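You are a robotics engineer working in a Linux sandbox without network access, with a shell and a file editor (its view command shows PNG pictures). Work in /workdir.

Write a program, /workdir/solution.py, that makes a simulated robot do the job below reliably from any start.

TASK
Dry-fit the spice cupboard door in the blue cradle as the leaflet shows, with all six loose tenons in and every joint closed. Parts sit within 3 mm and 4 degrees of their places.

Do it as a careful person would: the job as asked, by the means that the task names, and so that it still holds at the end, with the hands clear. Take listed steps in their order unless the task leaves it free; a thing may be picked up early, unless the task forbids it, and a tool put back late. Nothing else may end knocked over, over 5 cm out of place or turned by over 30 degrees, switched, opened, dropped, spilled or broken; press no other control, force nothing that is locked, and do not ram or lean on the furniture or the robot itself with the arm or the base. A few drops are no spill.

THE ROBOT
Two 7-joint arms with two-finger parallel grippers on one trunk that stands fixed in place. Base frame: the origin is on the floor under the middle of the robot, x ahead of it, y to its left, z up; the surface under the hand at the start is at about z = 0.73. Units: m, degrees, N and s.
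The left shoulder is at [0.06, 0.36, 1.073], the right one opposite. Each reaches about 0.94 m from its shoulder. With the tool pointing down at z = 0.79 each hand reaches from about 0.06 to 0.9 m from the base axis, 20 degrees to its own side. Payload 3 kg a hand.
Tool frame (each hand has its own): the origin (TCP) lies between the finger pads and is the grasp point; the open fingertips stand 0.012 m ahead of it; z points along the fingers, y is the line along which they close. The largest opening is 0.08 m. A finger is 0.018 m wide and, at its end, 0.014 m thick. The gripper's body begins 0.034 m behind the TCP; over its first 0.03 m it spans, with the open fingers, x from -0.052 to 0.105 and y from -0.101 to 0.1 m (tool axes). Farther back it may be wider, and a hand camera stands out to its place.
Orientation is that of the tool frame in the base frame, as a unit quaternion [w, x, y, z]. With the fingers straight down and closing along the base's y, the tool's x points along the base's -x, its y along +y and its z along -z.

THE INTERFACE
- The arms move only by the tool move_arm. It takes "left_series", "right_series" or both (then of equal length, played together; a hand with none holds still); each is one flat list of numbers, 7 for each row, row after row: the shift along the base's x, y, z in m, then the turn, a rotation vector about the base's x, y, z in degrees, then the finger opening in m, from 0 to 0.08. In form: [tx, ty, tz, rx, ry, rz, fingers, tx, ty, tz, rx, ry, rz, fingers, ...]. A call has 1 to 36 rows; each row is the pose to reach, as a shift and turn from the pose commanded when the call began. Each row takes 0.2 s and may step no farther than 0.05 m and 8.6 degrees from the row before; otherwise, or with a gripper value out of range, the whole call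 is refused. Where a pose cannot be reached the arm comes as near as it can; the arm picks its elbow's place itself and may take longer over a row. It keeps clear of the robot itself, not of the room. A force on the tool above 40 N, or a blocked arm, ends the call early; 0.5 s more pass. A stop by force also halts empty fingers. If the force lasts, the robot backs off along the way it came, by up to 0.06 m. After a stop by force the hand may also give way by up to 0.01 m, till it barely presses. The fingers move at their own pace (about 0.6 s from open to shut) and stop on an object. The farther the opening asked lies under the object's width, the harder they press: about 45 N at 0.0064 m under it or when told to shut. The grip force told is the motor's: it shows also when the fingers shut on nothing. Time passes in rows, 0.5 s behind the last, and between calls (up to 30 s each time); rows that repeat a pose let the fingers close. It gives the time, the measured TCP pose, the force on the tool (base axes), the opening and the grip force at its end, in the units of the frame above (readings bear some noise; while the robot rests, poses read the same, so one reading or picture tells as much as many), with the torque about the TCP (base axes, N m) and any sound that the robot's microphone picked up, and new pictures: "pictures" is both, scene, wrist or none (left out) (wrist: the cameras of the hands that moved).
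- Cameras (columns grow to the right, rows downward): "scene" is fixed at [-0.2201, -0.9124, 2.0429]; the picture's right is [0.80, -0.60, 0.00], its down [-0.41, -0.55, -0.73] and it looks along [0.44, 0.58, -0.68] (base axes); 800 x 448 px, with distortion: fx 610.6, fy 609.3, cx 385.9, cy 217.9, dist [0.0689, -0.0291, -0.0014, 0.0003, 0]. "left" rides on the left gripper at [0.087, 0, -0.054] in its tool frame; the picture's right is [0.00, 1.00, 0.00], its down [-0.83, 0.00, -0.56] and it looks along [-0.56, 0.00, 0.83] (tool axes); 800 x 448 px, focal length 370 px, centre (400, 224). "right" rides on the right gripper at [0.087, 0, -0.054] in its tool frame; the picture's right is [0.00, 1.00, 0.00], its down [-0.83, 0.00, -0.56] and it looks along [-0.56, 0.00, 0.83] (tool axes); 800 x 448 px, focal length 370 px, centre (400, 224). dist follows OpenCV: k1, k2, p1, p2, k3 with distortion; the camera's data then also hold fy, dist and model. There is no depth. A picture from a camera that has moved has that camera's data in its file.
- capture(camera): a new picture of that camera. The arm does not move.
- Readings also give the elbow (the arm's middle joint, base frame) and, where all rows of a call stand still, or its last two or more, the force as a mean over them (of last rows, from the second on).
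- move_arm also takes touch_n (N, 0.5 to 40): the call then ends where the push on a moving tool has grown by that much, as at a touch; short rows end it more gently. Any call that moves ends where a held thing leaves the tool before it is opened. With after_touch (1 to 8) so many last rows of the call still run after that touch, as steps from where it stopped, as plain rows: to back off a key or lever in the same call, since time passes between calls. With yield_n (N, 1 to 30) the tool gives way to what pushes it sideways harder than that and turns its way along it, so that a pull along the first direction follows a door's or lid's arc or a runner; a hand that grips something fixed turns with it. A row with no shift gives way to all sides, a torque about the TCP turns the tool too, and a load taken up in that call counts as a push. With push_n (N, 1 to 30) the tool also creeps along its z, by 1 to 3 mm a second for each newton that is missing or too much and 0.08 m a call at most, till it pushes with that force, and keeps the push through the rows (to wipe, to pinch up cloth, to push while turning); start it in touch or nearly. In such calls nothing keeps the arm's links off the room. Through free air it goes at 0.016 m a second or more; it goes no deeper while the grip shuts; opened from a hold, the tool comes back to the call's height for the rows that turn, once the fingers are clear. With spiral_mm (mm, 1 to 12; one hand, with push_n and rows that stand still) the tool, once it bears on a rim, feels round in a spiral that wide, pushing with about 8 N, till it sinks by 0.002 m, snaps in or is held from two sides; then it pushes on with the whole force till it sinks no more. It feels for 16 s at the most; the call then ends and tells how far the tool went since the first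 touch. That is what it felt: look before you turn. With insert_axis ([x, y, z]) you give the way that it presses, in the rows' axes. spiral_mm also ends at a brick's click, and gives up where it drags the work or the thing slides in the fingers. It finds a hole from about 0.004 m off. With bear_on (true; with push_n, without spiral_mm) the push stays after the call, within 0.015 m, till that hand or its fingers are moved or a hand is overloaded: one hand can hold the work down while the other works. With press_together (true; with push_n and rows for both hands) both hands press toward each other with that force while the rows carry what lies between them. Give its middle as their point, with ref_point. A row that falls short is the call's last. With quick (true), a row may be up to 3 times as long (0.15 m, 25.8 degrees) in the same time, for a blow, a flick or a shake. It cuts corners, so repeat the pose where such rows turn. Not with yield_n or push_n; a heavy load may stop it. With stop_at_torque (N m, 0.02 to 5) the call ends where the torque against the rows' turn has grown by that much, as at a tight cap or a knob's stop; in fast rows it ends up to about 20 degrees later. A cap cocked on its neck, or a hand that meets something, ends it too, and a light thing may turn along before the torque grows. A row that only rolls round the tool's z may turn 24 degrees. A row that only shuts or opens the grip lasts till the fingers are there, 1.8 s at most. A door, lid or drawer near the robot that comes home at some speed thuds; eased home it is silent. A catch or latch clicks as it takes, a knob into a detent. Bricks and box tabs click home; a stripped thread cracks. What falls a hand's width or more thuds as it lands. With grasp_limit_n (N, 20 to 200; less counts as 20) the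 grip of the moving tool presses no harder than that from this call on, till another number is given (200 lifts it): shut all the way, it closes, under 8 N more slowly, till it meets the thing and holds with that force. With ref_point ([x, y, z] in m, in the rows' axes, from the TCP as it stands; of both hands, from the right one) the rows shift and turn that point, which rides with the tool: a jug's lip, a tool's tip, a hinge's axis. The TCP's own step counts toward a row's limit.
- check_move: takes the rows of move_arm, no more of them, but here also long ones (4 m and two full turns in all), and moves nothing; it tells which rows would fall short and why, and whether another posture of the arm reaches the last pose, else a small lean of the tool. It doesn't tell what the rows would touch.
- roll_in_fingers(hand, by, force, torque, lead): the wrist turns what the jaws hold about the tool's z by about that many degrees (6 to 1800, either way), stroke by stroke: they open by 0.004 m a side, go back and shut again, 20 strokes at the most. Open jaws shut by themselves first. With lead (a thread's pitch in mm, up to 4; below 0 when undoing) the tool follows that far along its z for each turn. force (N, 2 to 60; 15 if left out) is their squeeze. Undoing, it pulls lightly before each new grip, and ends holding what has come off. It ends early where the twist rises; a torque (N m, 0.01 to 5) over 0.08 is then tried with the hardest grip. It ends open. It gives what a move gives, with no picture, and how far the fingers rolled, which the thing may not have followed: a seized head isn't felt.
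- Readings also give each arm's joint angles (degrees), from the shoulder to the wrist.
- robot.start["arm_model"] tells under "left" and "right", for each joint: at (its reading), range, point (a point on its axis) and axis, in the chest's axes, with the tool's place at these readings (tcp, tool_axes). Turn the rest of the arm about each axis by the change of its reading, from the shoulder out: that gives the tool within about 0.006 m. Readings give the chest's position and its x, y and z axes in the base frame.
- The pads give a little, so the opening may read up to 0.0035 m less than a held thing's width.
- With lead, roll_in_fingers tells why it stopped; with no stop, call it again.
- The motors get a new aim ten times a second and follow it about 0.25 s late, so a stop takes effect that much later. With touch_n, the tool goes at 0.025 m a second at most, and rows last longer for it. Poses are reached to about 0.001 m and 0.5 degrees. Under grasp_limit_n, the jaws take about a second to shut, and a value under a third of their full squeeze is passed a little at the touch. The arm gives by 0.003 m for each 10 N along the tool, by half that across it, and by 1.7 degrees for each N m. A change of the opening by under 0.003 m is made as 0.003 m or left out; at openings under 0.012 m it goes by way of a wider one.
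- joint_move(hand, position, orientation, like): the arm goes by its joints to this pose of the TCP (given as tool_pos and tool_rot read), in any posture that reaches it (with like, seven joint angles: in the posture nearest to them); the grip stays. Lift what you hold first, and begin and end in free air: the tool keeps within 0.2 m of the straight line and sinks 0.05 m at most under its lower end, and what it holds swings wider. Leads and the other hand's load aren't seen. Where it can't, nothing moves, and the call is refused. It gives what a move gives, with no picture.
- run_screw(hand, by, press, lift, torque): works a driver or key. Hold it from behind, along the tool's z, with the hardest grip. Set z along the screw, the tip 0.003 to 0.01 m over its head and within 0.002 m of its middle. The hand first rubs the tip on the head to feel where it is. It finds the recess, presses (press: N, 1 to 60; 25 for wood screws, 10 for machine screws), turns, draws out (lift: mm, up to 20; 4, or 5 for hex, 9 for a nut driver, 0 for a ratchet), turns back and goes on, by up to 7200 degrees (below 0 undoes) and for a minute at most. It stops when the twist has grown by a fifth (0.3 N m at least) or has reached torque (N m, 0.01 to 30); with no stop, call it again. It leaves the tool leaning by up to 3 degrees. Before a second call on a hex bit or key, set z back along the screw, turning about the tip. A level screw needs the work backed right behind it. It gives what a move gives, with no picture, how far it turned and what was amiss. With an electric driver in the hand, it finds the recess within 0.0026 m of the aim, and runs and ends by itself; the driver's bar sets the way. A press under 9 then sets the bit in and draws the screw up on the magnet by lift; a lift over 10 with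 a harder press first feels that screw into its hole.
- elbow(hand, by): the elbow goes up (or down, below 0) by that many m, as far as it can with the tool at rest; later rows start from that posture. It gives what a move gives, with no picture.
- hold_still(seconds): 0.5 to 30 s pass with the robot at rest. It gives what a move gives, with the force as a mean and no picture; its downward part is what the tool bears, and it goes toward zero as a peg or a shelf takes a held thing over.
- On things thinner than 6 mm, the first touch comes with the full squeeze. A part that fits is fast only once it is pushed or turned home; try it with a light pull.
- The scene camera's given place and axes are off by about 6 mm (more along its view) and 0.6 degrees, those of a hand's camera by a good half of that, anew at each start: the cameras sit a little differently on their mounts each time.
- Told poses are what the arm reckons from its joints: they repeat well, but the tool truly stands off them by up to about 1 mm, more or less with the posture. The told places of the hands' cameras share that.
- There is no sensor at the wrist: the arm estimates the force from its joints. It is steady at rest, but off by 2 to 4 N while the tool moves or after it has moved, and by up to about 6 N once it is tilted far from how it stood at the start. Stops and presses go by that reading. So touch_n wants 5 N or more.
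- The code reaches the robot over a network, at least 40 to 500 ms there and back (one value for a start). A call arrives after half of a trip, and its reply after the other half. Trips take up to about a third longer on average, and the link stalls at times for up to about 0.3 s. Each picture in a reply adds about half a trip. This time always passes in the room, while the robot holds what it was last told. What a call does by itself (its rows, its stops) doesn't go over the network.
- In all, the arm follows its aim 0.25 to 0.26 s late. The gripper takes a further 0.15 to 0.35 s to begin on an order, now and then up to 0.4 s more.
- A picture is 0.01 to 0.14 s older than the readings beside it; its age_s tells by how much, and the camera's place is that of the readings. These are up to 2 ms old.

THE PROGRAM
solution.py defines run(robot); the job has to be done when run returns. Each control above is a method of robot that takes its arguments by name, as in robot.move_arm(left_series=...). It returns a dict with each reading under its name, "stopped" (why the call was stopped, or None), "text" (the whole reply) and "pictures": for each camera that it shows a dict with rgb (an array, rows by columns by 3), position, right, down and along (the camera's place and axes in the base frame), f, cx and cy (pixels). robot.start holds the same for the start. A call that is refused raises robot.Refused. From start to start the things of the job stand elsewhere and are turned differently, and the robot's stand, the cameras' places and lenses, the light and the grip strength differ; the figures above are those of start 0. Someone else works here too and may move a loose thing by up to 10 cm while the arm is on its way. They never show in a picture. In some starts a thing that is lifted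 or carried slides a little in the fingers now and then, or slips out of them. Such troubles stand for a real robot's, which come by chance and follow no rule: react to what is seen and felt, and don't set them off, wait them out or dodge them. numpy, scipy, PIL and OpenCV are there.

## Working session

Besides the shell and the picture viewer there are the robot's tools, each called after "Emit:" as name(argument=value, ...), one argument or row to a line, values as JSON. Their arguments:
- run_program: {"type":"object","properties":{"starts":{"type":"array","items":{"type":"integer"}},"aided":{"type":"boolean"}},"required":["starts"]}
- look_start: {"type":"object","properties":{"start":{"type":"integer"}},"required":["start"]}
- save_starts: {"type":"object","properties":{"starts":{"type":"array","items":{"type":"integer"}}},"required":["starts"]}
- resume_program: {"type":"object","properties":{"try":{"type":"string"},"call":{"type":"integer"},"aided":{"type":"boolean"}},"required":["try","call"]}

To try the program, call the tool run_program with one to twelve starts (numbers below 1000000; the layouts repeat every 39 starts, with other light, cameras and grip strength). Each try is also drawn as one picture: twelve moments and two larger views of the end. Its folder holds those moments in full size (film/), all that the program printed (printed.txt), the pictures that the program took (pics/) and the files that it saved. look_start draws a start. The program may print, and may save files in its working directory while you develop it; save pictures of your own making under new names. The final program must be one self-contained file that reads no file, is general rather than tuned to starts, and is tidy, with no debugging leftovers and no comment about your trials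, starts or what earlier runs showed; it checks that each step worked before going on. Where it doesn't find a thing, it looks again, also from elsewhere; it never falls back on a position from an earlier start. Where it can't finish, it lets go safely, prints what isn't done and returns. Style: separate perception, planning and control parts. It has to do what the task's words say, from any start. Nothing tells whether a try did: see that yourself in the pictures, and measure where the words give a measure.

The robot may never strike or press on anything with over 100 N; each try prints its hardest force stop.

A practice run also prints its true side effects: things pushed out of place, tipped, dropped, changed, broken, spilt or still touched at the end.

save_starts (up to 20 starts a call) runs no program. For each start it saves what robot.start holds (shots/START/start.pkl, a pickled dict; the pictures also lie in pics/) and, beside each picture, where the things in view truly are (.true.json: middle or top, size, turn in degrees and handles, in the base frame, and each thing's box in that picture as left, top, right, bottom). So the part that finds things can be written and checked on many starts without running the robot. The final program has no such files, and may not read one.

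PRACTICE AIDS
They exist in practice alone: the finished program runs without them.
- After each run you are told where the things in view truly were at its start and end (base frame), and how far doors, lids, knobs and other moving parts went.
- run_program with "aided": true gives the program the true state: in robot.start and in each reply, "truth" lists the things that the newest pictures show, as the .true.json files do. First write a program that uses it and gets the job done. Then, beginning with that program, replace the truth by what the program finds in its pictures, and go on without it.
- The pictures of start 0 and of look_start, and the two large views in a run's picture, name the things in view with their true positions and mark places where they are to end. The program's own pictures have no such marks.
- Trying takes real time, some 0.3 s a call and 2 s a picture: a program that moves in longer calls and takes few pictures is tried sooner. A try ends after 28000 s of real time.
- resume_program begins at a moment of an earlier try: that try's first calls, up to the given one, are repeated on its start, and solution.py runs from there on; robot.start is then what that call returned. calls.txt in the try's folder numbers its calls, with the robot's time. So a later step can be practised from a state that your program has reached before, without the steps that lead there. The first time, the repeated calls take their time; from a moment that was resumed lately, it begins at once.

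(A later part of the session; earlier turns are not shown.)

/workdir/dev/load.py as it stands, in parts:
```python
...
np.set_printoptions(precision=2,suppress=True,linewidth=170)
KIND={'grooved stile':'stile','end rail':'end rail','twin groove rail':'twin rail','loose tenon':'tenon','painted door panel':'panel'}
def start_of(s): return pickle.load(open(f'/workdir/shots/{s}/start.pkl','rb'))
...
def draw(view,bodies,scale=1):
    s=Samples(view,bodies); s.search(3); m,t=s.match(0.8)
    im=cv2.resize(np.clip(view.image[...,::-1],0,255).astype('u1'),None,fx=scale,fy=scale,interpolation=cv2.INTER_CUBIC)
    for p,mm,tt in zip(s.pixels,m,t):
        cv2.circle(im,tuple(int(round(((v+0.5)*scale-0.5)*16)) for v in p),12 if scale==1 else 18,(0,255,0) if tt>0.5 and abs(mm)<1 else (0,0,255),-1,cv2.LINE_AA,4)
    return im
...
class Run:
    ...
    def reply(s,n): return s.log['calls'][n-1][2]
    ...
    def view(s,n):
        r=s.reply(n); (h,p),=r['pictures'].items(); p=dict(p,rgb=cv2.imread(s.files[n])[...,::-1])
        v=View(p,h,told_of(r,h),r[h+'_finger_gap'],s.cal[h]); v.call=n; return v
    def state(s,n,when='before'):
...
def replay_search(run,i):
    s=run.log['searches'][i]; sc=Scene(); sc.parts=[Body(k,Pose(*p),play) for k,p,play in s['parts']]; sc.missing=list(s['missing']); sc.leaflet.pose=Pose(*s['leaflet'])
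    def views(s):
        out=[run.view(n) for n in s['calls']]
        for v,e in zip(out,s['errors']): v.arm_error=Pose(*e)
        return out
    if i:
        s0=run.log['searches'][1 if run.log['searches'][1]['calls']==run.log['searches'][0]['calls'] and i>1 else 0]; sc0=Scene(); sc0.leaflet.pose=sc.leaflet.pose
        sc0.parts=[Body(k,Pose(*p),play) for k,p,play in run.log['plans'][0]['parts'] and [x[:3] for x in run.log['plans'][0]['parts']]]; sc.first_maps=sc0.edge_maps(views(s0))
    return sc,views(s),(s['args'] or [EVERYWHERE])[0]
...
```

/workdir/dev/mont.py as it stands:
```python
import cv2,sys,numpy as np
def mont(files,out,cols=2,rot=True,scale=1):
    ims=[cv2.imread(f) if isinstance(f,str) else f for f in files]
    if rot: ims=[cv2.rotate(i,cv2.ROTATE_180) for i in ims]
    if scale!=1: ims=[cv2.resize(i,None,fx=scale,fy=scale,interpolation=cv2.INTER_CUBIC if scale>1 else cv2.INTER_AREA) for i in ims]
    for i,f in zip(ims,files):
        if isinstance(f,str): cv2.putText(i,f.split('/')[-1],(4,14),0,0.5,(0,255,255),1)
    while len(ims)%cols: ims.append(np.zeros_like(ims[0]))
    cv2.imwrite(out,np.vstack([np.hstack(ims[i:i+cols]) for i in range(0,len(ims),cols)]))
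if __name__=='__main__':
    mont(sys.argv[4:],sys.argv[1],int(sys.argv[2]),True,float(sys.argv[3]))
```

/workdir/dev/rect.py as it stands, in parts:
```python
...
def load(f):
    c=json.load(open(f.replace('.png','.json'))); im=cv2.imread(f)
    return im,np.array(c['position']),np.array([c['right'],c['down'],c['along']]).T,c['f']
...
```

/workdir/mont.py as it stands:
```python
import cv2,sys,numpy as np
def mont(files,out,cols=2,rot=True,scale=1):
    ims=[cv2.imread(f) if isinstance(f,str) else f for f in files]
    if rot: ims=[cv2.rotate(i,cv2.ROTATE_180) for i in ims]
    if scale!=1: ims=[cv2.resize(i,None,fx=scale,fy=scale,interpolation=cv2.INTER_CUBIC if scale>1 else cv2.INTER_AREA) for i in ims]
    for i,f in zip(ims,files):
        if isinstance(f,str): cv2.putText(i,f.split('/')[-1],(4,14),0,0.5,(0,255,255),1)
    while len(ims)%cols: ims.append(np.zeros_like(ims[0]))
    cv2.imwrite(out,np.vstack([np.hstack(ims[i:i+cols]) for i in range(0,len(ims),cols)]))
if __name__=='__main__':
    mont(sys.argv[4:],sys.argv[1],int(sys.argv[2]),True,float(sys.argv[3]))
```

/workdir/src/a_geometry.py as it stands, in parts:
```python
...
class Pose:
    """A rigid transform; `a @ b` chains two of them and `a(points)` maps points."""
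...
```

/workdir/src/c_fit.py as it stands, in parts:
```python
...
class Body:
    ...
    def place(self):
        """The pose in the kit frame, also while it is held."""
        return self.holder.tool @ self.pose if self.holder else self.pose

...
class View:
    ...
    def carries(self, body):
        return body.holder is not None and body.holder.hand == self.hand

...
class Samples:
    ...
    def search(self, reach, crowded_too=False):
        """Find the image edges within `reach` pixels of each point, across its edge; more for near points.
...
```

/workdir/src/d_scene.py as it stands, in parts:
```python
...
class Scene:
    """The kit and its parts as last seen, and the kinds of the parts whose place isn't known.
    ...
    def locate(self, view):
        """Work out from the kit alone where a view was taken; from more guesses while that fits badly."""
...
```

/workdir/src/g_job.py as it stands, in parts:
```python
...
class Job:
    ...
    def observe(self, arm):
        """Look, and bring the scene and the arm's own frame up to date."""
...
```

View /workdir/v/a.png

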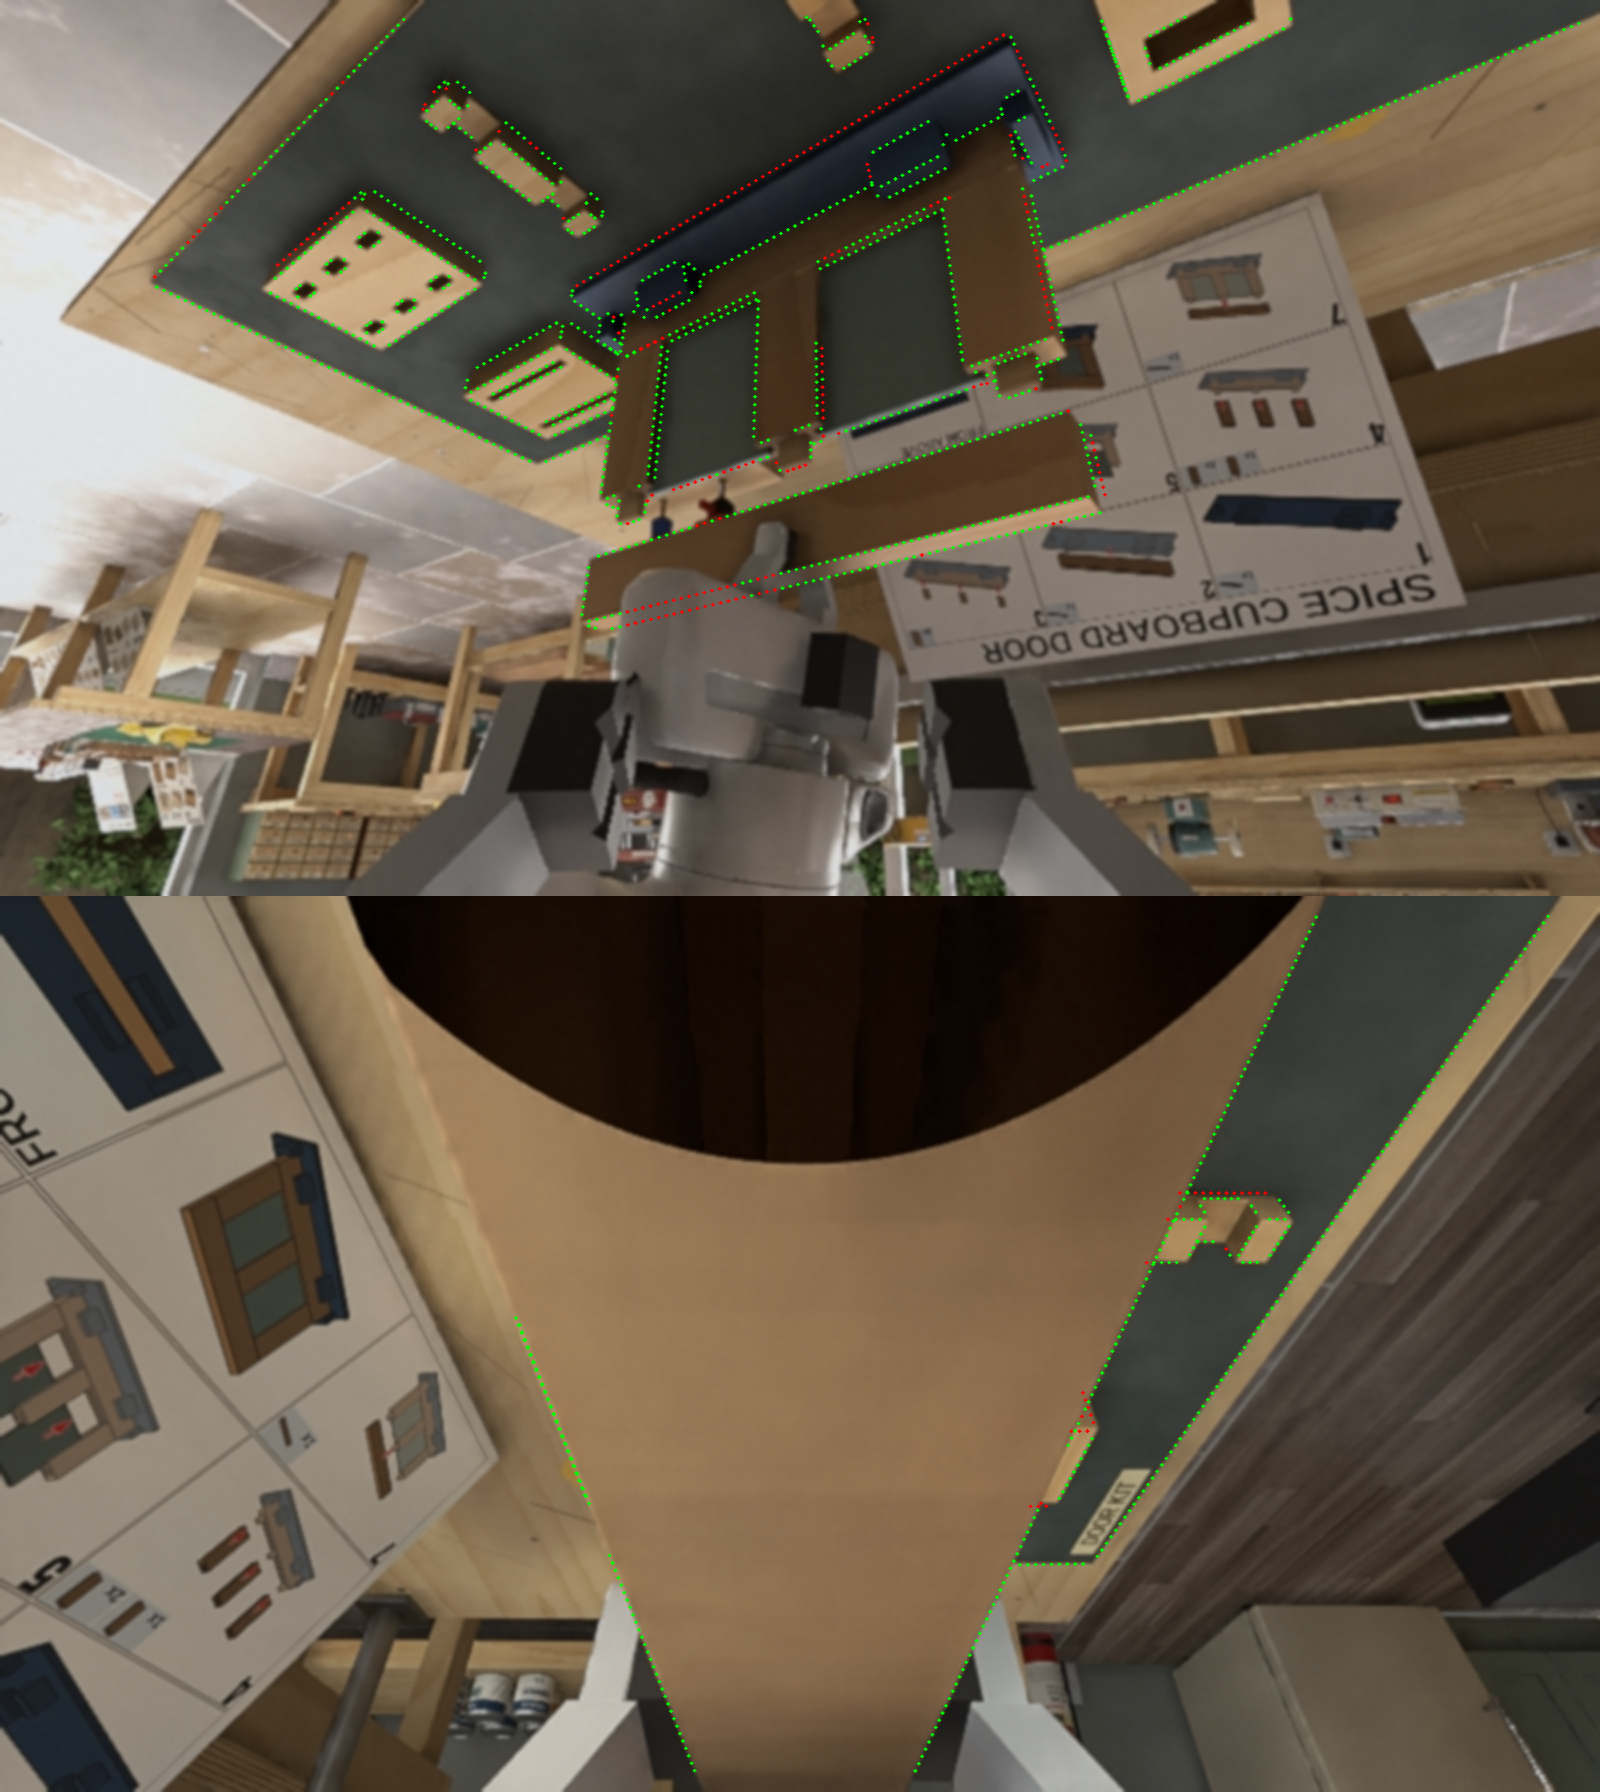

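```bash
cd /workdir; python3 - <<'E'
import re,glob,numpy as np
for f in sorted(glob.glob('runs/01[4-8]*/log.txt')):
    L=open(f).read().split('\n')
    for i,l in enumerate(L):
        m=re.search(r'arm\[([^]]*)\] kit',l)
        if m and np.abs(np.array(m.group(1).split(),float)).max()>2.3: print(f[5:17],re.sub(' +',' ',l)[:100],re.sub(' +',' ',L[i+1])[:30])
E
grep -h -A1 "look" runs/01[5-8]*/log.txt | grep "HELD top stile" -B1 | grep -v "^--" | paste - - | sed -E 's/ +/ /g' | awk '{print}' | grep -E "look . tcp\[ ?-?(1|2|3)[0-9][0-9]" | sed -E 's/.*HELD top stile//' | cut -c1-130 | head -70
```

```text
014_start108  51 look l tcp[-182.6 -242.8 83.6] arm[ 2.2 -2.6 1.1] kit 535/0.80  tenon 28/1.00 at[-180.2 -245.
014_start108  74 look l tcp[-180.7 -290. 82.8] arm[ 2.3 -0.4 2.6] kit 734/0.46  tenon 22/0.18 at[-179.8 -292.
014_start108  97 look l tcp[-178.9 -337. 81.9] arm[1.9 1.4 2.8] kit 505/0.35  tenon 25/0.04 at[-180.2 -339.
014_start108 195 look l tcp[ -13.4 -289.1 172.7] arm[ 1.6 -2.7 1.4] kit 649/0.89  panel 169/0.49 at[ -12.8 -290
014_start108 245 look l tcp[-128.9 -242.8 84.6] arm[ 2.3 -4.1 1.1] kit 887/0.43  tenon 23/0.78 at[-125.3 -244.
014_start108 269 look l tcp[-128.2 -290.7 82.4] arm[ 1.8 -3.1 2.1] kit 1073/0.59  tenon 23/0.78 at[-125.4 -292.
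014_start108 291 look l tcp[-126.7 -334.3 86.6] arm[ 4.7 -1.7 -2.2] kit 811/0.37  tenon 28/0.21 at[-124.5 -339.
014_start108 318 look l tcp[ -0.2 -141.6 252.1] arm[-0. -2.4 1.2] kit 983/0.77  tenon 25/0.72 at[ 0.3 -141.1 
014_start108 400 look l tcp[ -2.2 -140.4 277. ] arm[2.5 0.8 1.8] kit 718/0.83  end rail 71/0.80 at[ -0. -141
014_start113 334 look l tcp[ 1.8 0.4 260.1] arm[ 0.8 1.5 -2.4] kit 386/0.97  HELD top stile 218/1.00 at[ 1
014_start113 338 look l tcp[ 0.3 -0.8 239.9] arm[ 0.9 1.6 -2.6] kit 392/0.98  HELD top stile 218/1.00 at[ 0
014_start113 352 look l tcp[ 0.4 -0.5 270.4] arm[ 0.7 1. -2.5] kit 625/0.86  top stile 208/0.99 at[ 0.2 -0
014_start118 234 look l tcp[ 72.3 263. 158.9] arm[ 0.6 -1.2 -2.4] kit 439/0.99  end rail 195/0.98 at[ 70.2 26
014_start118 236 look l tcp[ 69.8 265.1 112.2] arm[ 0.7 -1.4 -2.5] kit 501/0.99  end rail 205/1.00 at[ 70.3 26
014_start118 242 look l tcp[ 0.3 140.5 214.3] arm[-0.5 0.2 -2.6] kit 641/0.88  tenon 1/1.00 at[ 0.4 140.4 55
014_start118 244 look l tcp[ 0.4 140.5 191.5] arm[-0.4 0.3 -2.8] kit 664/0.90  HELD end rail 193/0.98 at[ 0.
014_start118 257 look l tcp[ 0.2 140.6 222.4] arm[-0.6 0.1 -2.9] kit 845/0.86  end rail 174/0.99 at[ 0.2 140
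014_start118 267 look l tcp[ 0.6 -0.3 215.4] arm[ 0. 0.2 -3.6] kit 525/0.86  bottom stile 125/0.99 at[-0. 
014_start118 269 look l tcp[ -0.1 -0.4 192. ] arm[ 0. 0.2 -3.5] kit 534/0.84  bottom stile 126/1.00 at[-0. 
014_start118 282 look l tcp[ 0. -0.1 223. ] arm[ 0.1 -0.1 -3.3] kit 664/0.90  bottom stile 100/1.00 at[-0.2
016_start119 456 look l tcp[ -1.2 6.6 231.2] arm[0.9 0.4 9.9] kit 245/0.91  HELD top stile 236/0.97 at[ -
016_start119 482 look l tcp[ 0.8 -0.8 249.7] arm[0.9 1.2 8.8] kit 385/0.77  HELD top stile 225/1.00 at[ 0
016_start119 486 look l tcp[ 0.1 4.7 240.3] arm[0.8 1.1 8.5] kit 386/0.73  HELD top stile 219/1.00 at[ 0
016_start119 490 look l tcp[ -2.6 2. 235.8] arm[1. 0.9 8.2] kit 393/0.75  HELD top stile 214/1.00 at[ -
016_start119 494 look l tcp[ -3.5 -2.6 235.6] arm[0.8 1.1 7.8] kit 398/0.72  HELD top stile 208/1.00 at[ -
016_start119 498 look l tcp[ -3. 2.4 235.8] arm[0.9 1. 7.7] kit 393/0.75  HELD top stile 218/1.00 at[ -
016_start119 502 look l tcp[ -3.2 3.9 236. ] arm[0.8 1.1 7.6] kit 392/0.74  HELD top stile 219/1.00 at[ -
016_start119 506 look l tcp[ -4.1 1.8 235.9] arm[0.8 1.4 7.5] kit 392/0.77  HELD top stile 216/1.00 at[ -
016_start119 510 look l tcp[ -2. 8.8 236.5] arm[0.7 1.4 7.3] kit 385/0.75  HELD top stile 222/1.00 at[ -
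016_start119 514 look l tcp[ -4.9 -1.3 236.6] arm[0.6 1.2 6.9] kit 404/0.77  HELD top stile 209/0.99 at[ -
016_start119 518 look l tcp[ -1.3 -3.2 236.4] arm[0.5 1.3 6.5] kit 379/0.81  HELD top stile 215/1.00 at[ -
016_start119 522 look l tcp[ -0.5 6.7 236.1] arm[0.7 1.6 6.5] kit 371/0.78  HELD top stile 218/1.00 at[ -
016_start119 546 look l tcp[ 0.4 -1.1 252.7] arm[0.7 1.5 6.2] kit 373/0.80  HELD top stile 214/1.00 at[ 0
016_start119 550 look l tcp[ -0.8 1.4 235.7] arm[0.4 1.6 6.1] kit 398/0.83  HELD top stile 205/1.00 at[ -
016_start119 554 look l tcp[ -1.8 3.6 237.5] arm[0.6 1.6 5.9] kit 391/0.78  HELD top stile 225/1.00 at[ -
016_start119 558 look l tcp[ -3.3 6.1 237.9] arm[0.6 1.9 5.9] kit 375/0.80  HELD top stile 218/1.00 at[ -
016_start119 562 look l tcp[ -1.2 7. 237.1] arm[0.6 1.7 5.8] kit 383/0.82  HELD top stile 225/1.00 at[ -
016_start119 566 look l tcp[ -3.5 0.3 238.8] arm[0.4 1.8 5.3] kit 394/0.83  HELD top stile 217/1.00 at[ -
016_start119 570 look l tcp[ -3.5 3. 238.2] arm[0.4 1.8 5.2] kit 395/0.83  HELD top stile 215/1.00 at[ -
016_start119 574 look l tcp[ -2. 4. 238.4] arm[0.4 1.7 5.3] kit 388/0.85  HELD top stile 216/1.00 at[ -
016_start119 578 look l tcp[ -3.4 3.4 238.1] arm[0.4 1.9 5.3] kit 386/0.84  HELD top stile 225/1.00 at[ -
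016_start119 582 look l tcp[ -2.1 4.4 238. ] arm[0.4 1.8 5.1] kit 375/0.82  HELD top stile 219/1.00 at[ -
016_start119 586 look l tcp[ -1.4 8. 237.9] arm[0.4 1.9 5.1] kit 371/0.82  HELD top stile 218/1.00 at[ -
016_start119 610 look l tcp[ 1.5 0.5 253.2] arm[0.4 1.8 4.9] kit 381/0.82  HELD top stile 225/1.00 at[ 1
016_start119 614 look l tcp[ -1.4 1.6 236.3] arm[0.1 1.9 4.6] kit 392/0.79  HELD top stile 204/1.00 at[ -
016_start119 618 look l tcp[ -1.4 0.8 238.3] arm[0.2 1.9 4.7] kit 399/0.82  HELD top stile 211/1.00 at[ -
016_start119 622 look l tcp[ -2.8 8.8 238.7] arm[0.3 1.9 4.8] kit 390/0.82  HELD top stile 223/1.00 at[ -
016_start119 626 look l tcp[ -0.8 -2.8 238. ] arm[0.2 1.8 4.5] kit 411/0.83  HELD top stile 217/1.00 at[ -
016_start119 630 look l tcp[ -0.9 6.5 237.7] arm[0.1 2. 4.6] kit 369/0.80  HELD top stile 217/1.00 at[ -
016_start119 634 look l tcp[ -2.7 -1.9 239.5] arm[0.1 1.8 4.1] kit 425/0.82  HELD top stile 208/1.00 at[ -
016_start119 638 look l tcp[ 1.6 6.3 238. ] arm[0.4 2.1 3.8] kit 384/0.77  HELD top stile 225/1.00 at[ 1
016_start119 642 look l tcp[ -3.5 -0.7 239.5] arm[0.4 1.7 3.7] kit 443/0.80  HELD top stile 219/1.00 at[ -
016_start119 646 look l tcp[ -2.2 3.7 239.7] arm[0.2 1.9 3.6] kit 394/0.78  HELD top stile 209/1.00 at[ -
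016_start119 650 look l tcp[ -2.1 7.2 239.9] arm[0.2 2.1 3.7] kit 392/0.78  HELD top stile 207/1.00 at[ -
017_start121 551 look r tcp[ -0.7 -72.3 335.8] arm[ 0.2 -0.1 -2.4] kit 503/0.94 553 look l tcp[-210.8 77.4 385
018_start173 331 look l tcp[-123. -291.9 84.7] arm[0.2 2.7 0.5] kit 1119/0.92  tenon 21/1.00 at[-125.1 -292.
018_start173 355 look l tcp[-122.2 -340. 85.8] arm[-0.1 2.8 0.4] kit 801/0.95  tenon 27/0.78 at[-125.1 -339.
018_start190 436 look r tcp[ -0.1 -2.1 236.6] arm[ 0.7 -1.7 2.8] kit 254/0.99  HELD top stile 217/0.98 at[ -
018_start190 440 look r tcp[ -2.6 2.3 228.8] arm[ 0.4 1. 12. ] kit 222/0.84  HELD top stile 178/0.99 at[ -
 220/0.76 at[ -0.7 0.3 247.9] moved[ 0.6 0.4 -1.4 -0.4 -0.1 0. ] err[-0.7 -0.7 0.9] yaw-0 tilt0
 212/0.80 at[ -0.9 -1. 228.2] moved[ 0.5 0.5 -1.8 -0.4 -0.2 -0. ] err[0.1 0. 0.2] yaw-0 tilt179
 241/0.63 at[ 0.8 -3.2 248.4] moved[-2.5 -0.4 -1.3 -0.9 0.7 -0.7] err[ 0.8 -37.2 0.4] yaw-1 tilt0
 228/0.64 at[ 0.3 -1.4 228.1] moved[-3.2 -0.5 -1.4 -0.5 0.1 0. ] err[ 1.3 -37.4 -0.9] yaw-0 tilt179
 237/0.67 at[ -1.1 -2.3 231.6] moved[-5. 0. -1. -0.5 -0.6 1. ] err[ 0.9 -39.3 0.6] yaw+1 tilt179
 235/0.62 at[ -0.1 -1.9 230.1] moved[-6.9 -1.5 -2.1 -0.8 0.4 -1.7] err[ 1.9 -41.9 -0.9] yaw-2 tilt0
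 224/0.66 at[ -2.7 11.3 232.6] moved[ 5. 1.1 -0.2 -1. -1.3 1.1] err[ 0.3 -29.7 0.6] yaw+1 tilt179
 236/0.65 at[ 0.8 -2.3 229.7] moved[ 1.3 -0.7 -1.3 -0.6 -1.9 1.7] err[ 0.8 -33.3 -0.3] yaw+1 tilt179
 237/0.63 at[ -2.8 -2.8 231.4] moved[-0.5 0.3 -0.9 -0.4 -2.5 1.8] err[ -0.8 -35.8 0.4] yaw+2 tilt179
 232/0.67 at[ 1.5 -2.2 230.3] moved[-3.1 -0.7 -1.8 -0.2 -4.1 1.8] err[ 0.5 -38.2 -0.7] yaw+2 tilt179
 240/0.64 at[ -1.4 -2.2 230.2] moved[-5.9 -1.6 -2.4 -0.7 -2.9 -1.4] err[ 1.6 -41.2 -0.8] yaw-1 tilt179
 240/0.66 at[ -2. -1.8 231.9] moved[-6.2 -0.2 -1.4 -0.6 -4.3 0.9] err[ 2. -41.8 -0.1] yaw+1 tilt179
 221/0.33 at[ -2.8 10. 220.4] moved[ 4.4 1.4 -0.5 -0.2 -4.3 -0.1] err[ -1.8 -33. -9.6] yaw+1 tilt179
 218/0.49 at[ 0.1 -5.8 238.4] moved[-5.1 0.6 -1.3 0. -1.4 0.1] err[ 0.1 -44.8 -9.6] yaw+1 tilt0
 216/0.56 at[ 2.3 3.1 235.5] moved[-1.8 -2.2 5.2 -0.2 -0.5 -0.2] err[ 2.3 -41.9 -1.5] yaw-0 tilt179
 215/0.60 at[ 0.4 5.2 231.1] moved[ 3. -3. 5.4 -1. -0.2 -1.5] err[ 3.4 -36.8 -1.9] yaw-1 tilt179
 205/0.62 at[ -0.6 -4.9 230.5] moved[-2.6 -2.9 5. -1.2 -0.3 -1.4] err[ 4.4 -41.9 -2.5] yaw-1 tilt179
 212/0.59 at[ -0.1 -0.2 230.7] moved[-2.9 -3. 5. -1.1 -0.3 -1.4] err[ 4.9 -42.2 -2.3] yaw-1 tilt179
 213/0.60 at[ -0.1 1.1 230.7] moved[-3.1 -3.1 4.9 -1.4 -0.1 -1.5] err[ 4.9 -42.9 -2.3] yaw-1 tilt179
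 218/0.62 at[ -1. -6.9 230.3] moved[-9. -3. 4.5 -1.3 -0.3 -0.9] err[ 5. -48.9 -2.7] yaw-0 tilt179
 213/0.61 at[ 1. 11.5 230.7] moved[ 2.4 -3.2 4.3 -1. 0.6 -2.7] err[ 5. -37.5 -2.3] yaw-2 tilt179
 205/0.61 at[ -3.3 0.5 231.5] moved[ 1.4 -1.7 5. -1.5 -1. 0.2] err[ 4.7 -38.5 -2.5] yaw+1 tilt179
 215/0.64 at[ 0.2 -8.4 230.9] moved[-5.4 -1.6 4.5 -1. -1.7 1.3] err[ 2.2 -45.4 -1.1] yaw+1 tilt179
 208/0.61 at[ 2.5 8.5 229.1] moved[ 1.8 -3.1 3.2 -1.1 0.7 -3.2] err[ 3.5 -38.5 -1.9] yaw-3 tilt179
 243/0.67 at[ 1.5 -2.5 245.8] moved[-2. -1.3 3.8 -0.2 -0.5 -0.1] err[ 2.5 -37.5 -1.2] yaw+0 tilt0
 237/0.65 at[ 0.6 -1.8 228.5] moved[-3.8 -1.4 3.4 -0.3 -0.9 0.2] err[ 2.6 -39.8 -1.5] yaw+0 tilt179
 237/0.61 at[ 0.4 -2. 230. ] moved[-6.1 -2.3 3. -0.9 -0.8 -0.2] err[ 3.4 -42. -2. ] yaw-0 tilt179
 237/0.60 at[ -2.6 -0.9 231.2] moved[-7.6 -0.8 3.9 -0.9 -1.2 -0.1] err[ 2.4 -43.9 -0.8] yaw+0 tilt0
 233/0.58 at[ 1.4 7.8 229. ] moved[ 0.3 -2.7 2.6 -1.3 -0. -2.3] err[ 4.4 -36.2 -2. ] yaw-2 tilt0
 228/0.64 at[ -1.2 -3.1 230.7] moved[-4.1 -2.3 2.6 -0.8 -0.4 -1.5] err[ 5.8 -40.1 -2.3] yaw-1 tilt179
 222/0.59 at[ -1. -0.5 230.1] moved[-4.1 -2.5 2.6 -1.2 -0. -1.7] err[ 5. -39.5 -1.9] yaw-2 tilt179
 225/0.62 at[ -0.3 1.8 230.6] moved[-2.9 -1.8 2.8 -1.1 -0.3 -1.3] err[ 4.7 -39.2 -2.4] yaw-2 tilt179
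 239/0.63 at[ -1.2 -2.2 230.2] moved[-6.2 -2.2 2.7 -1. -0.9 0. ] err[ 4.8 -42.2 -1.8] yaw+0 tilt179
 237/0.63 at[ -0.1 -1.9 230.2] moved[-6.8 -2.1 2.8 -1.3 -1.2 0.2] err[ 3.9 -42.9 -1.8] yaw+0 tilt0
 232/0.57 at[ 0.5 5.7 230.2] moved[-2.8 -2.1 2.9 -1.1 -0.6 -1.5] err[ 3.5 -39.3 -1.8] yaw-1 tilt179
 220/0.65 at[ 2.5 -0.7 246. ] moved[-1. -1.1 3. -0.2 -0.9 0. ] err[ 2.5 -35.7 -2. ] yaw+0 tilt0
 213/0.61 at[ -0.6 1.4 228.1] moved[ 0. -0.8 2.1 -0.2 -0.5 -0.2] err[ 2.4 -34.6 -0.9] yaw+0 tilt179
 215/0.63 at[ 0.3 -7.2 229.7] moved[-7.8 -1.7 1.7 -0.8 -0.1 -0.8] err[ 3.3 -42.2 -2.3] yaw-1 tilt179
 213/0.63 at[ -2.1 12.1 231. ] moved[ 3.5 -0.8 2.6 -0.9 -0.4 -0.9] err[ 2.9 -30.9 -1. ] yaw-1 tilt179
 218/0.68 at[ -0.2 -8. 230.3] moved[-4.9 -0.6 2.6 -1.3 -1.5 1.5] err[ 2.8 -40. -0.7] yaw+2 tilt0
 209/0.65 at[ 0.7 8.1 229. ] moved[ 2. -1.8 1.6 -1.2 0.8 -3.1] err[ 2.7 -32.9 -2. ] yaw-3 tilt179
 218/0.68 at[ -2.3 -7.2 231.6] moved[-5.2 -0.3 2.5 -1.2 -0.9 1.1] err[ 3.7 -40.2 -1.4] yaw+1 tilt179
 202/0.66 at[ 3.5 8.6 228.3] moved[ 2.6 -2.1 0.6 -1.1 1.5 -3.8] err[ 3.5 -32.4 -1.7] yaw-4 tilt179
 202/0.62 at[ -1.2 -5.2 229.6] moved[-4.8 -2.1 0.5 -1.2 0.5 -1.7] err[ 6.8 -38.2 -3.4] yaw-2 tilt178
 213/0.59 at[ 0.3 -1.6 229.8] moved[-5.2 -2.5 0.5 -1.4 0.9 -2. ] err[ 5.3 -39.6 -2.2] yaw-2 tilt179
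 212/0.62 at[ -1.4 13.4 231.2] moved[ 6.2 -1.1 1.4 -1.4 0.3 -1. ] err[ 3.6 -28.6 -1.8] yaw-1 tilt179
 205/0.64 at[ -0. -3.1 248. ] moved[ 3. 0.5 -1. 0.3 -0.7 -0.9] err[ 1. 29.9 -0. ] yaw-1 tilt0
 197/0.69 at[ -1.4 3.7 228.9] moved[-0.2 -0.1 -0.6 0.3 -0.1 0.1] err[-0.4 33.7 0.9] yaw+0 tilt179
 198/0.71 at[ 0.1 -3.9 229.2] moved[ 4.1 0.6 -1.7 0.6 -0.9 -1.1] err[ 1.1 30.1 -0.8] yaw-1 tilt0
 198/0.73 at[ -0.4 -4.1 229.9] moved[ 8.1 2. -2. 0.7 -1. -1.9] err[ 1.6 24.9 -0.1] yaw-2 tilt179
 196/0.70 at[ -1.3 2.8 231.2] moved[ 5. 1. -1.2 0.8 -0.4 -0.5] err[ 0.7 27.8 0.2] yaw-1 tilt179
 196/0.69 at[ -1.8 5.1 230.9] moved[ 1.4 0.1 -0.8 0.8 -0. -0.2] err[ 0.2 32.1 0.9] yaw-0 tilt179
 198/0.71 at[ -0.3 -5.4 229.6] moved[ 5.8 1.3 -1.7 0.6 -0.3 -0.6] err[ 1.7 27.6 -0.4] yaw-0 tilt179
 194/0.71 at[ 1.3 -1.2 230.2] moved[ 7.5 2.2 -1.9 0.7 -0.2 -1.7] err[ 2.3 25.8 -0.8] yaw-2 tilt179
 196/0.69 at[ -4.2 8.4 231.6] moved[ 0.2 -0. -0.5 0.8 1. 0.9] err[-1.2 32.4 0.6] yaw+1 tilt179
 199/0.70 at[ -0.5 -6.7 230.2] moved[ 5.5 0.7 -1.1 0.7 0.7 0.4] err[ 0.5 27.3 -0.8] yaw+1 tilt179
 195/0.71 at[ 0.8 1.4 229.8] moved[ 5.4 1.6 -1.4 0.6 0.2 -1.7] err[ 1.8 27.4 -0.2] yaw-2 tilt179
 193/0.68 at[ -0.8 0.9 248.8] moved[-1.2 -0.7 -0.9 0.1 0.5 1.3] err[-0.8 33.9 0.8] yaw+2 tilt0
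 183/0.64 at[ -0.1 -3.3 227.8] moved[ 2.1 0.4 -1.2 0.3 -0.9 -1. ] err[ 0.9 30.7 -0.2] yaw-1 tilt179
 186/0.67 at[ -1.5 3.9 231.4] moved[-1.6 -0. -0.4 0.6 -0.2 -0.1] err[-0.5 33.9 1.4] yaw+0 tilt179
 192/0.66 at[ -2.1 -3.7 231.1] moved[ 2.5 -0.6 -0.6 0.6 0.9 1.8] err[-0.1 30.3 1.1] yaw+1 tilt179
 179/0.66 at[ 2.4 -0.4 229.2] moved[ 2.3 1.7 -1.7 0.6 -1. -1.2] err[ 2.4 30.6 -1.8] yaw-2 tilt179
 186/0.67 at[ -2.4 2.3 231.6] moved[ 1.3 0.5 -0.8 0.8 -0.4 -0.3] err[-0.4 31.3 0.6] yaw-1 tilt179
 188/0.64 at[ -2.5 -0. 231.7] moved[ 0.6 -0.6 0.1 0.6 0.6 1. ] err[-0.5 32. 0.7] yaw+1 tilt179
 183/0.67 at[ -0.5 6.2 230.9] moved[-5.1 -1.5 0.6 0.8 1. 1.5] err[-0.5 38.2 0.9] yaw+2 tilt179
 184/0.68 at[ 0.9 -9.9 229. ] moved[ 5.7 1.7 -2.1 0.6 -0.8 -1.1] err[ 2.9 27.1 -1. ] yaw-1 tilt178
 189/0.69 at[ -2.1 0.7 231.9] moved[ 3.4 0.6 -0.9 0.8 0.1 0.3] err[-0.1 29.7 0.9] yaw+1 tilt179
 186/0.69 at[ -0.9 4.3 231.1] moved[ 1. -0.2 -0.2 0.7 1. 0.9] err[ 0.1 32.3 1.1] yaw+1 tilt179
 219/0.82 at[ 0.7 -0.9 248.3] moved[-0.2 0.6 -1.8 -0.3 -0. 0.1] err[-0.3 -0.9 0.3] yaw+0 tilt0
 211/0.83 at[ 0.3 -1.6 229.1] moved[-0.3 0.3 -1.2 -0.4 -0. 0.1] err[ 0.3 -0.6 0.1] yaw+0 tilt179
```

```bash
cd /workdir; export OMP_NUM_THREADS=1 OPENBLAS_NUM_THREADS=1; cat > dev/t1.py <<'E'
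exec(open('/workdir/dev/load.py').read())
r=Run('018_start190')
ims=[]
for when in ('before','after'):
    v,sc,f=r.state(414,when)
    if when=='before': v.arm_error=Pose(*r.looks[414]['arm_error'])
    im=draw(v,[sc.kit]+sc.parts,8)
    ims.append(np.hstack([im[190*8:270*8,500*8:580*8],im[255*8:335*8,270*8:350*8]]))
cv2.imwrite('v/a.png',np.vstack(ims))
E
python3 dev/t1.py
```

```text
(no output)
```

View /workdir/v/a.png

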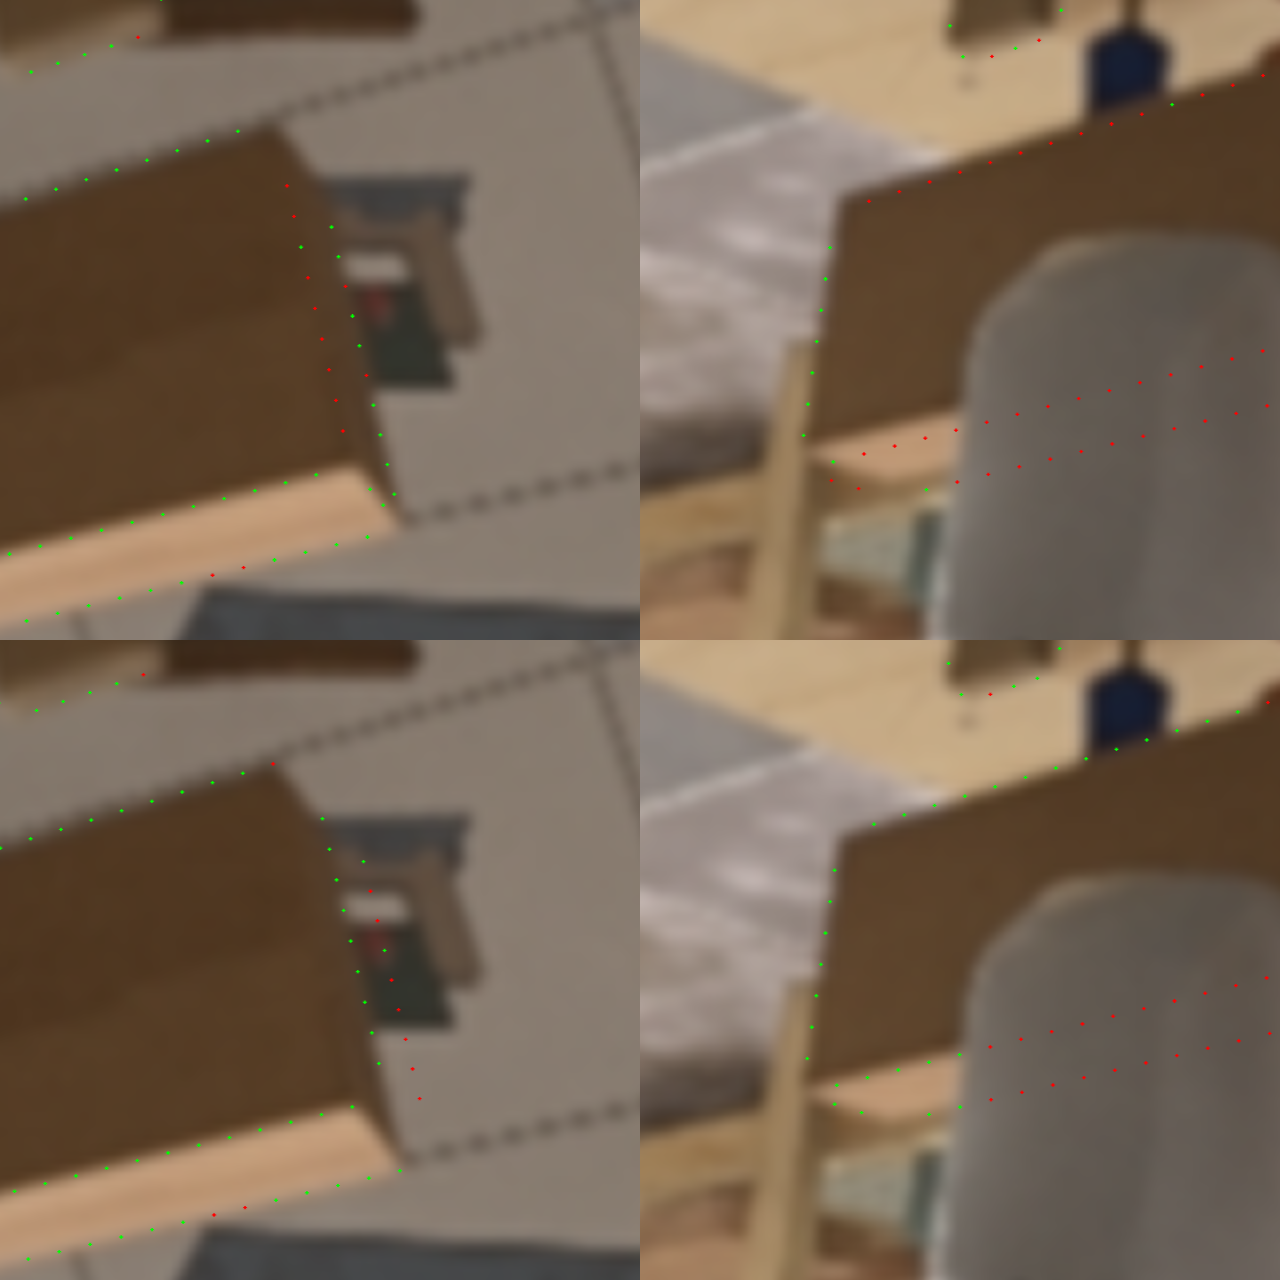

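```bash
cd /workdir; cat dev/looktest.py; ls runs | tr '\n' ' '; du -sh runs; df -h /workdir | tail -1
```

```text
__name__='x'
exec(open('/workdir/dev/findtest.py').read())
for name in sys.argv[1:]:
    R=Run(name); sc=Scene(); t0=time.time(); out=[]
    for v in survey_views(R): sc.locate(v)
    for n in sorted(R.looks):
        v,s2,f=R.state(n,'before'); l=R.looks[n]
        for p in s2.parts:
            if p.holder and v.carries(p): p.holder=type('H',(),{'hand':v.hand,'tool':property(lambda s,v=v:v.tool)})()
        ev=s2.observe(v); e=ev[s2.kit]
        if e.share<0.62 and e.points>60: out.append('%d kit %d/%.2f'%(n,e.points,e.share))
        d=np.linalg.norm(v.arm_error.t-l['arm_error'][0])*1000
        if d>1.0: out.append('%d arm %.1f(%.2f)'%(n,d,e.share))
        for p,a in zip(s2.parts,l['after']):
            if p in f and p in ev:
                d=mismatch(p.pose,Pose(*a[1]),p.kind,HALF_TURNS[:1])*1000
                if ev[p].points>12 and (d>1.5 or ev[p].share<0.5): out.append('%d %s%s %.1f %d/%.2f'%(n,'H' if p.holder else '',p.kind[:6],d,ev[p].points,ev[p].share))
    print(name[-3:],'%.1fs/look'%((time.time()-t0)/len(R.looks)),'; '.join(out),flush=True)
003_start13 004_start0 005_start0 006_start19 007_start19 008_start19 009_start19 010_start58 011_start39 011_start45 011_start97 012_start39 012_start97 013_start100 013_start101 013_start102 013_start103 013_start104 013_start105 013_start106 013_start107 014_start108 014_start109 014_start110 014_start111 014_start112 014_start113 014_start114 014_start115 014_start116 014_start118 015_start0 016_start119 016_start120 017_start121 017_start123 017_start124 018_start157 018_start160 018_start161 018_start163 018_start173 018_start179 018_start185 018_start187 018_start190 018_start194 2.3G	runs
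/dev/vda        252G  3.9G   78G   5% /
```

```bash
cd /workdir; cat > dev/regress.py <<'E'
# usage: regress.py TAG RUN...   replays every look and keeps the errors against the truth
exec(open('/workdir/dev/load.py').read())
NAMES={"bottom stile": "grooved stile", "top stile": "grooved stile", "end rail": "end rail", "twin rail": "twin groove rail","tenon": "loose tenon", "panel": "painted door panel"}
tag=sys.argv[1]
for name in sys.argv[2:]:
    R=Run(name); sc=Scene(); t0=time.time(); rows=[]
    s0=R.log['searches'][0]
    for n in s0['calls']: sc.locate(R.view(n))
    for n in sorted(R.looks):
        v,s2,f=R.state(n,'before'); l=R.looks[n]
        for p in s2.parts:
            if p.holder:
                p.holder=type('H',(),{'hand':v.hand,'gap':R.reply(n)[v.hand+'_finger_gap'],'tool':property(lambda s,v=v:v.tool)})() if v.carries(p) else types.SimpleNamespace(hand=p.holder.hand,tool=p.holder.tool,gap=R.reply(n)[p.holder.hand+'_finger_gap'])
        ev=s2.observe(v); e=ev[s2.kit]
        rows.append((name[-3:],n,'arm',v.arm_error.t*1000,e.points,e.share))
        for p in f:
            T=[t for t in R.reply(n).get('truth',[]) if t['name']==NAMES[p.kind]]
            if p in ev and ev[p].points>=12 and T:
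                d=min(((p.place.t+R.origin-t['centre'])*1000 for t in T),key=np.linalg.norm)
                if np.linalg.norm(d)<60: rows.append((name[-3:],n,p.kind+(' own' if v.carries(p) else ' watched' if p.holder else ''),d,ev[p].points,ev[p].share))
    pickle.dump(rows,open(f'/workdir/v/reg_{tag}_{name[-3:]}.pkl','wb'))
E
cat > dev/regsum.py <<'E'
import sys,glob,pickle,numpy as np
np.set_printoptions(precision=2,suppress=True,linewidth=170)
D={}
for tag in sys.argv[1:]:
    rows=[r for f in sorted(glob.glob(f'/workdir/v/reg_{tag}_*.pkl')) for r in pickle.load(open(f,'rb'))]
    D[tag]=rows
for k in sorted({r[2] for r in rows}):
    for tag,rows in D.items():
        a=np.array([r[3] for r in rows if r[2]==k]); sh=np.array([r[5] for r in rows if r[2]==k])
        bad=[(r[0],r[1]) for r in rows if r[2]==k and np.abs(r[3]-np.median(a,0)).max()>2.2]
        print('%-18s %-5s n%4d'%(k,tag,len(a)),'rms',np.sqrt((a**2).mean(0)),'share %.3f'%sh.mean(),'bad',len(bad),' '.join('%s:%d'%b for b in bad[:6]))
E
cat > dev/reg.sh <<'E'
export OMP_NUM_THREADS=1 OPENBLAS_NUM_THREADS=1; cd /workdir
python3 dev/regress.py $1 018_start157 018_start160 018_start161 018_start163 018_start173 017_start123 &
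python3 dev/regress.py $1 018_start179 018_start185 018_start187 018_start190 018_start194 017_start124; wait
E
time bash dev/reg.sh base; python3 dev/regsum.py base
```

```text
arm                base  n 930 rms [0.45 0.53 0.81] share 0.867 bad 8 160:213 160:259 161:378 173:279 173:331 173:355
bottom stile       base  n 163 rms [0.45 0.42 0.77] share 0.962 bad 0 
bottom stile own   base  n  24 rms [0.41 1.02 1.  ] share 0.999 bad 2 161:39 190:39
end rail           base  n 123 rms [0.44 0.39 1.  ] share 0.962 bad 0 
end rail own       base  n  52 rms [0.56 0.5  0.88] share 0.985 bad 0 
panel              base  n  63 rms [0.64 1.09 0.44] share 0.909 bad 3 173:275 179:280 194:250
panel watched      base  n  83 rms [0.71 0.58 0.88] share 0.702 bad 0 
tenon              base  n 173 rms [0.37 0.48 0.19] share 0.893 bad 1 187:255
tenon own          base  n 140 rms [0.46 0.63 1.01] share 0.931 bad 0 
top stile          base  n  31 rms [0.44 0.24 1.08] share 0.998 bad 0 
top stile own      base  n  29 rms [0.51 0.99 2.74] share 0.998 bad 3 161:387 190:436 190:440
top stile watched  base  n  29 rms [0.7  1.79 2.11] share 0.791 bad 8 190:414 190:417 190:421 190:425 190:429 190:433
twin rail          base  n  84 rms [0.47 0.46 1.09] share 0.951 bad 0 
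twin rail own      base  n  32 rms [0.54 0.5  1.16] share 0.977 bad 0 
real	2m31.242s
user	4m55.280s
sys	0m1.556s
```

```bash
cd /workdir; show(){ awk -v a=$2 -v b=$3 '{ if ($0 ~ /^ *[0-9]+ /) p=($1+0>=a && $1+0<=b); if (p) print }' runs/018_start$1/log.txt | sed -E 's/ +/ /g' | cut -c1-170; echo; }; show 161 31 42;  show 161 385 392; show 179 280 280; show 194 250 250; show 187 246 275
```

```text
 32 look r tcp[-190.7 -0.6 37.1] arm[-0.1 0.2 0.3] kit 118/0.94
 bottom stile 451/1.00 at[-190.8 -0.4 26.9] moved[ 0.1 0. -0.2 -0. -0. 0.2] err[-0.8 -0.4 0.9] yaw+0 tilt0
 34 grip 0 gap 20.0 force 31.4
 37 look r tcp[ 0.9 -0.1 93.4] arm[ 0.2 -1. 0.1] kit 266/0.79
 HELD bottom stile 375/1.00 at[ 1. -0.3 83.3] moved[-0.4 -0.1 0.2 -0. -0.1 -0. ] err[ 1. -1.3 0.3] yaw+0 tilt0
 39 look r tcp[-0.6 0.4 73.6] arm[ 0.2 -0.3 0.2] kit 308/0.97
 HELD bottom stile 451/1.00 at[-0.5 -0.1 63.8] moved[-0.7 -0. 0.4 0.1 -0.3 -0. ] err[ 0.5 -2.1 0.8] yaw+0 tilt0
 40 push 17.5 -> 17.5 off [ 0.2 -0.3] F[0.2, -0.6, -1.9] at [-0. 0.6]
 41 push -3.0 -> 0.8 off [ 0.2 -0.5] F[-2.5, -2.9, 3.6] at [-0. 0.6]
 42 push 0.3 -> 0.8 off [ 0.3 -0.5] F[-2.3, -1.8, 0.0] at [-0. 0.6]

385 look l tcp[-210.6 148.8 384.5] arm[-0.1 1. 0. ] kit 741/0.84
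 SLID HELD top stile 241/0.71 at[ -0.5 4.9 248.5] moved[ 4. 0.4 -1.8 -0.3 0.4 -0.7] err[-0.5 1.9 0.5] yaw-1 tilt0
 low: panel(0,73) 24/0.33
387 look r tcp[ -0.1 -3.2 239.4] arm[ 0.1 -0.2 -1.3] kit 338/0.98
 HELD top stile 223/1.00 at[ -0. -2.7 229.7] moved[ 0. -0.1 -0.2 0. 0.1 0. ] err[-0. -2.7 1.7] yaw-0 tilt179
388 look l tcp[-210.6 148.9 384.2] arm[0.2 1. 0.3] kit 741/0.83
 SLID HELD top stile 231/0.77 at[ 0.4 -0.7 228.2] moved[ 1.9 -0.6 -1.7 -0.3 0.2 -0.1] err[ 0.4 -0.7 0.2] yaw-1 tilt179
 low: panel(0,73) 25/0.48
389 push 8.0 -> 8.2 off [-0.1 -0.2] F[0.3, -1.1, -0.5] at [-1.4 -1.3]
390 push -3.0 -> 0.1 off [ 0.4 -0.3] F[0.8, 0.5, 4.6] at [-1.4 -1.3]
391 push -0.4 -> 0.1 off [ 0.2 -0.3] F[0.9, 0.6, 1.9] at [-1.4 -1.3]
392 grip 32 gap 32.0 force 0.1

280 look l tcp[ -0.1 -69.5 218.6] arm[ 0.4 0.2 -0.4] kit 789/0.86
 panel 40/1.00 at[ -0.9 -70.7 118. ] moved[-1.2 0.1 0. -0. 0. 0.1] err[-0.9 -2.7 0. ] yaw-0 tilt0

250 look l tcp[ -0.2 68.4 227.4] arm[-0.3 0.3 -0.3] kit 726/0.83
 panel 41/0.95 at[ 0.3 71.3 118. ] moved[-0. -0.4 0. -0.4 -0. 0.3] err[0.3 2.3 0. ] yaw+0 tilt0

251 search 7 views 13s [('tenon', [-176.0, -181.0, 5.0], 93, 88, ' err[-0. 0.9 1.5] yaw+0 tilt90')] missing []
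251 NOTE planning 24s 
253 untwist left [ 35. -68. -43. 148. -39. 92. -32.] -> [-26. -45. -0. 151. -0. 74. -71.] [ 0.2 0. -0.1]
253 === tenon at [-176. -181.1 5.5] -> a free spot [-180. -420. 4.] by right tool [ 92.2 -16.6 1.7] grasp [ -5.5 -12.9 -0. ] open 62/40/40 cost 6.6 clock 673.0 real 794
255 look r tcp[-173.7 -182.2 64.3] arm[-1.2 -0.9 0.5] kit 768/0.94
 tenon 69/0.71 at[-176.1 -179.3 4.9] moved[ 1.9 0.1 -0. -0.5 0.2 0.8] err[-0.1 2.7 0.9] yaw-0 tilt90
255 catch tenon 69/0.83 moved [ 0.6 0. 0.2 -1.6 -0.9 2.1] err[-0.3 3.3 0.7] yaw+1 tilt90
257 grip 0 gap 38.5 force 43.4
259 !! stopped in row 17 (right hand): the held thing left the tool; the commanded pose is now the measured one None ['stopped in row 17 (right hand): the held thing left
259 MISHAP the right arm was stopped: stopped in row 17 (right hand): the held thing left the tool; the commanded pose is now the measured one
259 NOTE recover tenon held [('r', array([-180., -426., 49.]), 0.0)] clock 689.0
260 grip 0 gap 0.0 force 30.1
261 grip 12 gap 11.9 force 0.1
265 truth new: loose tenon [-180. -417. 4.] 90.0 90
```

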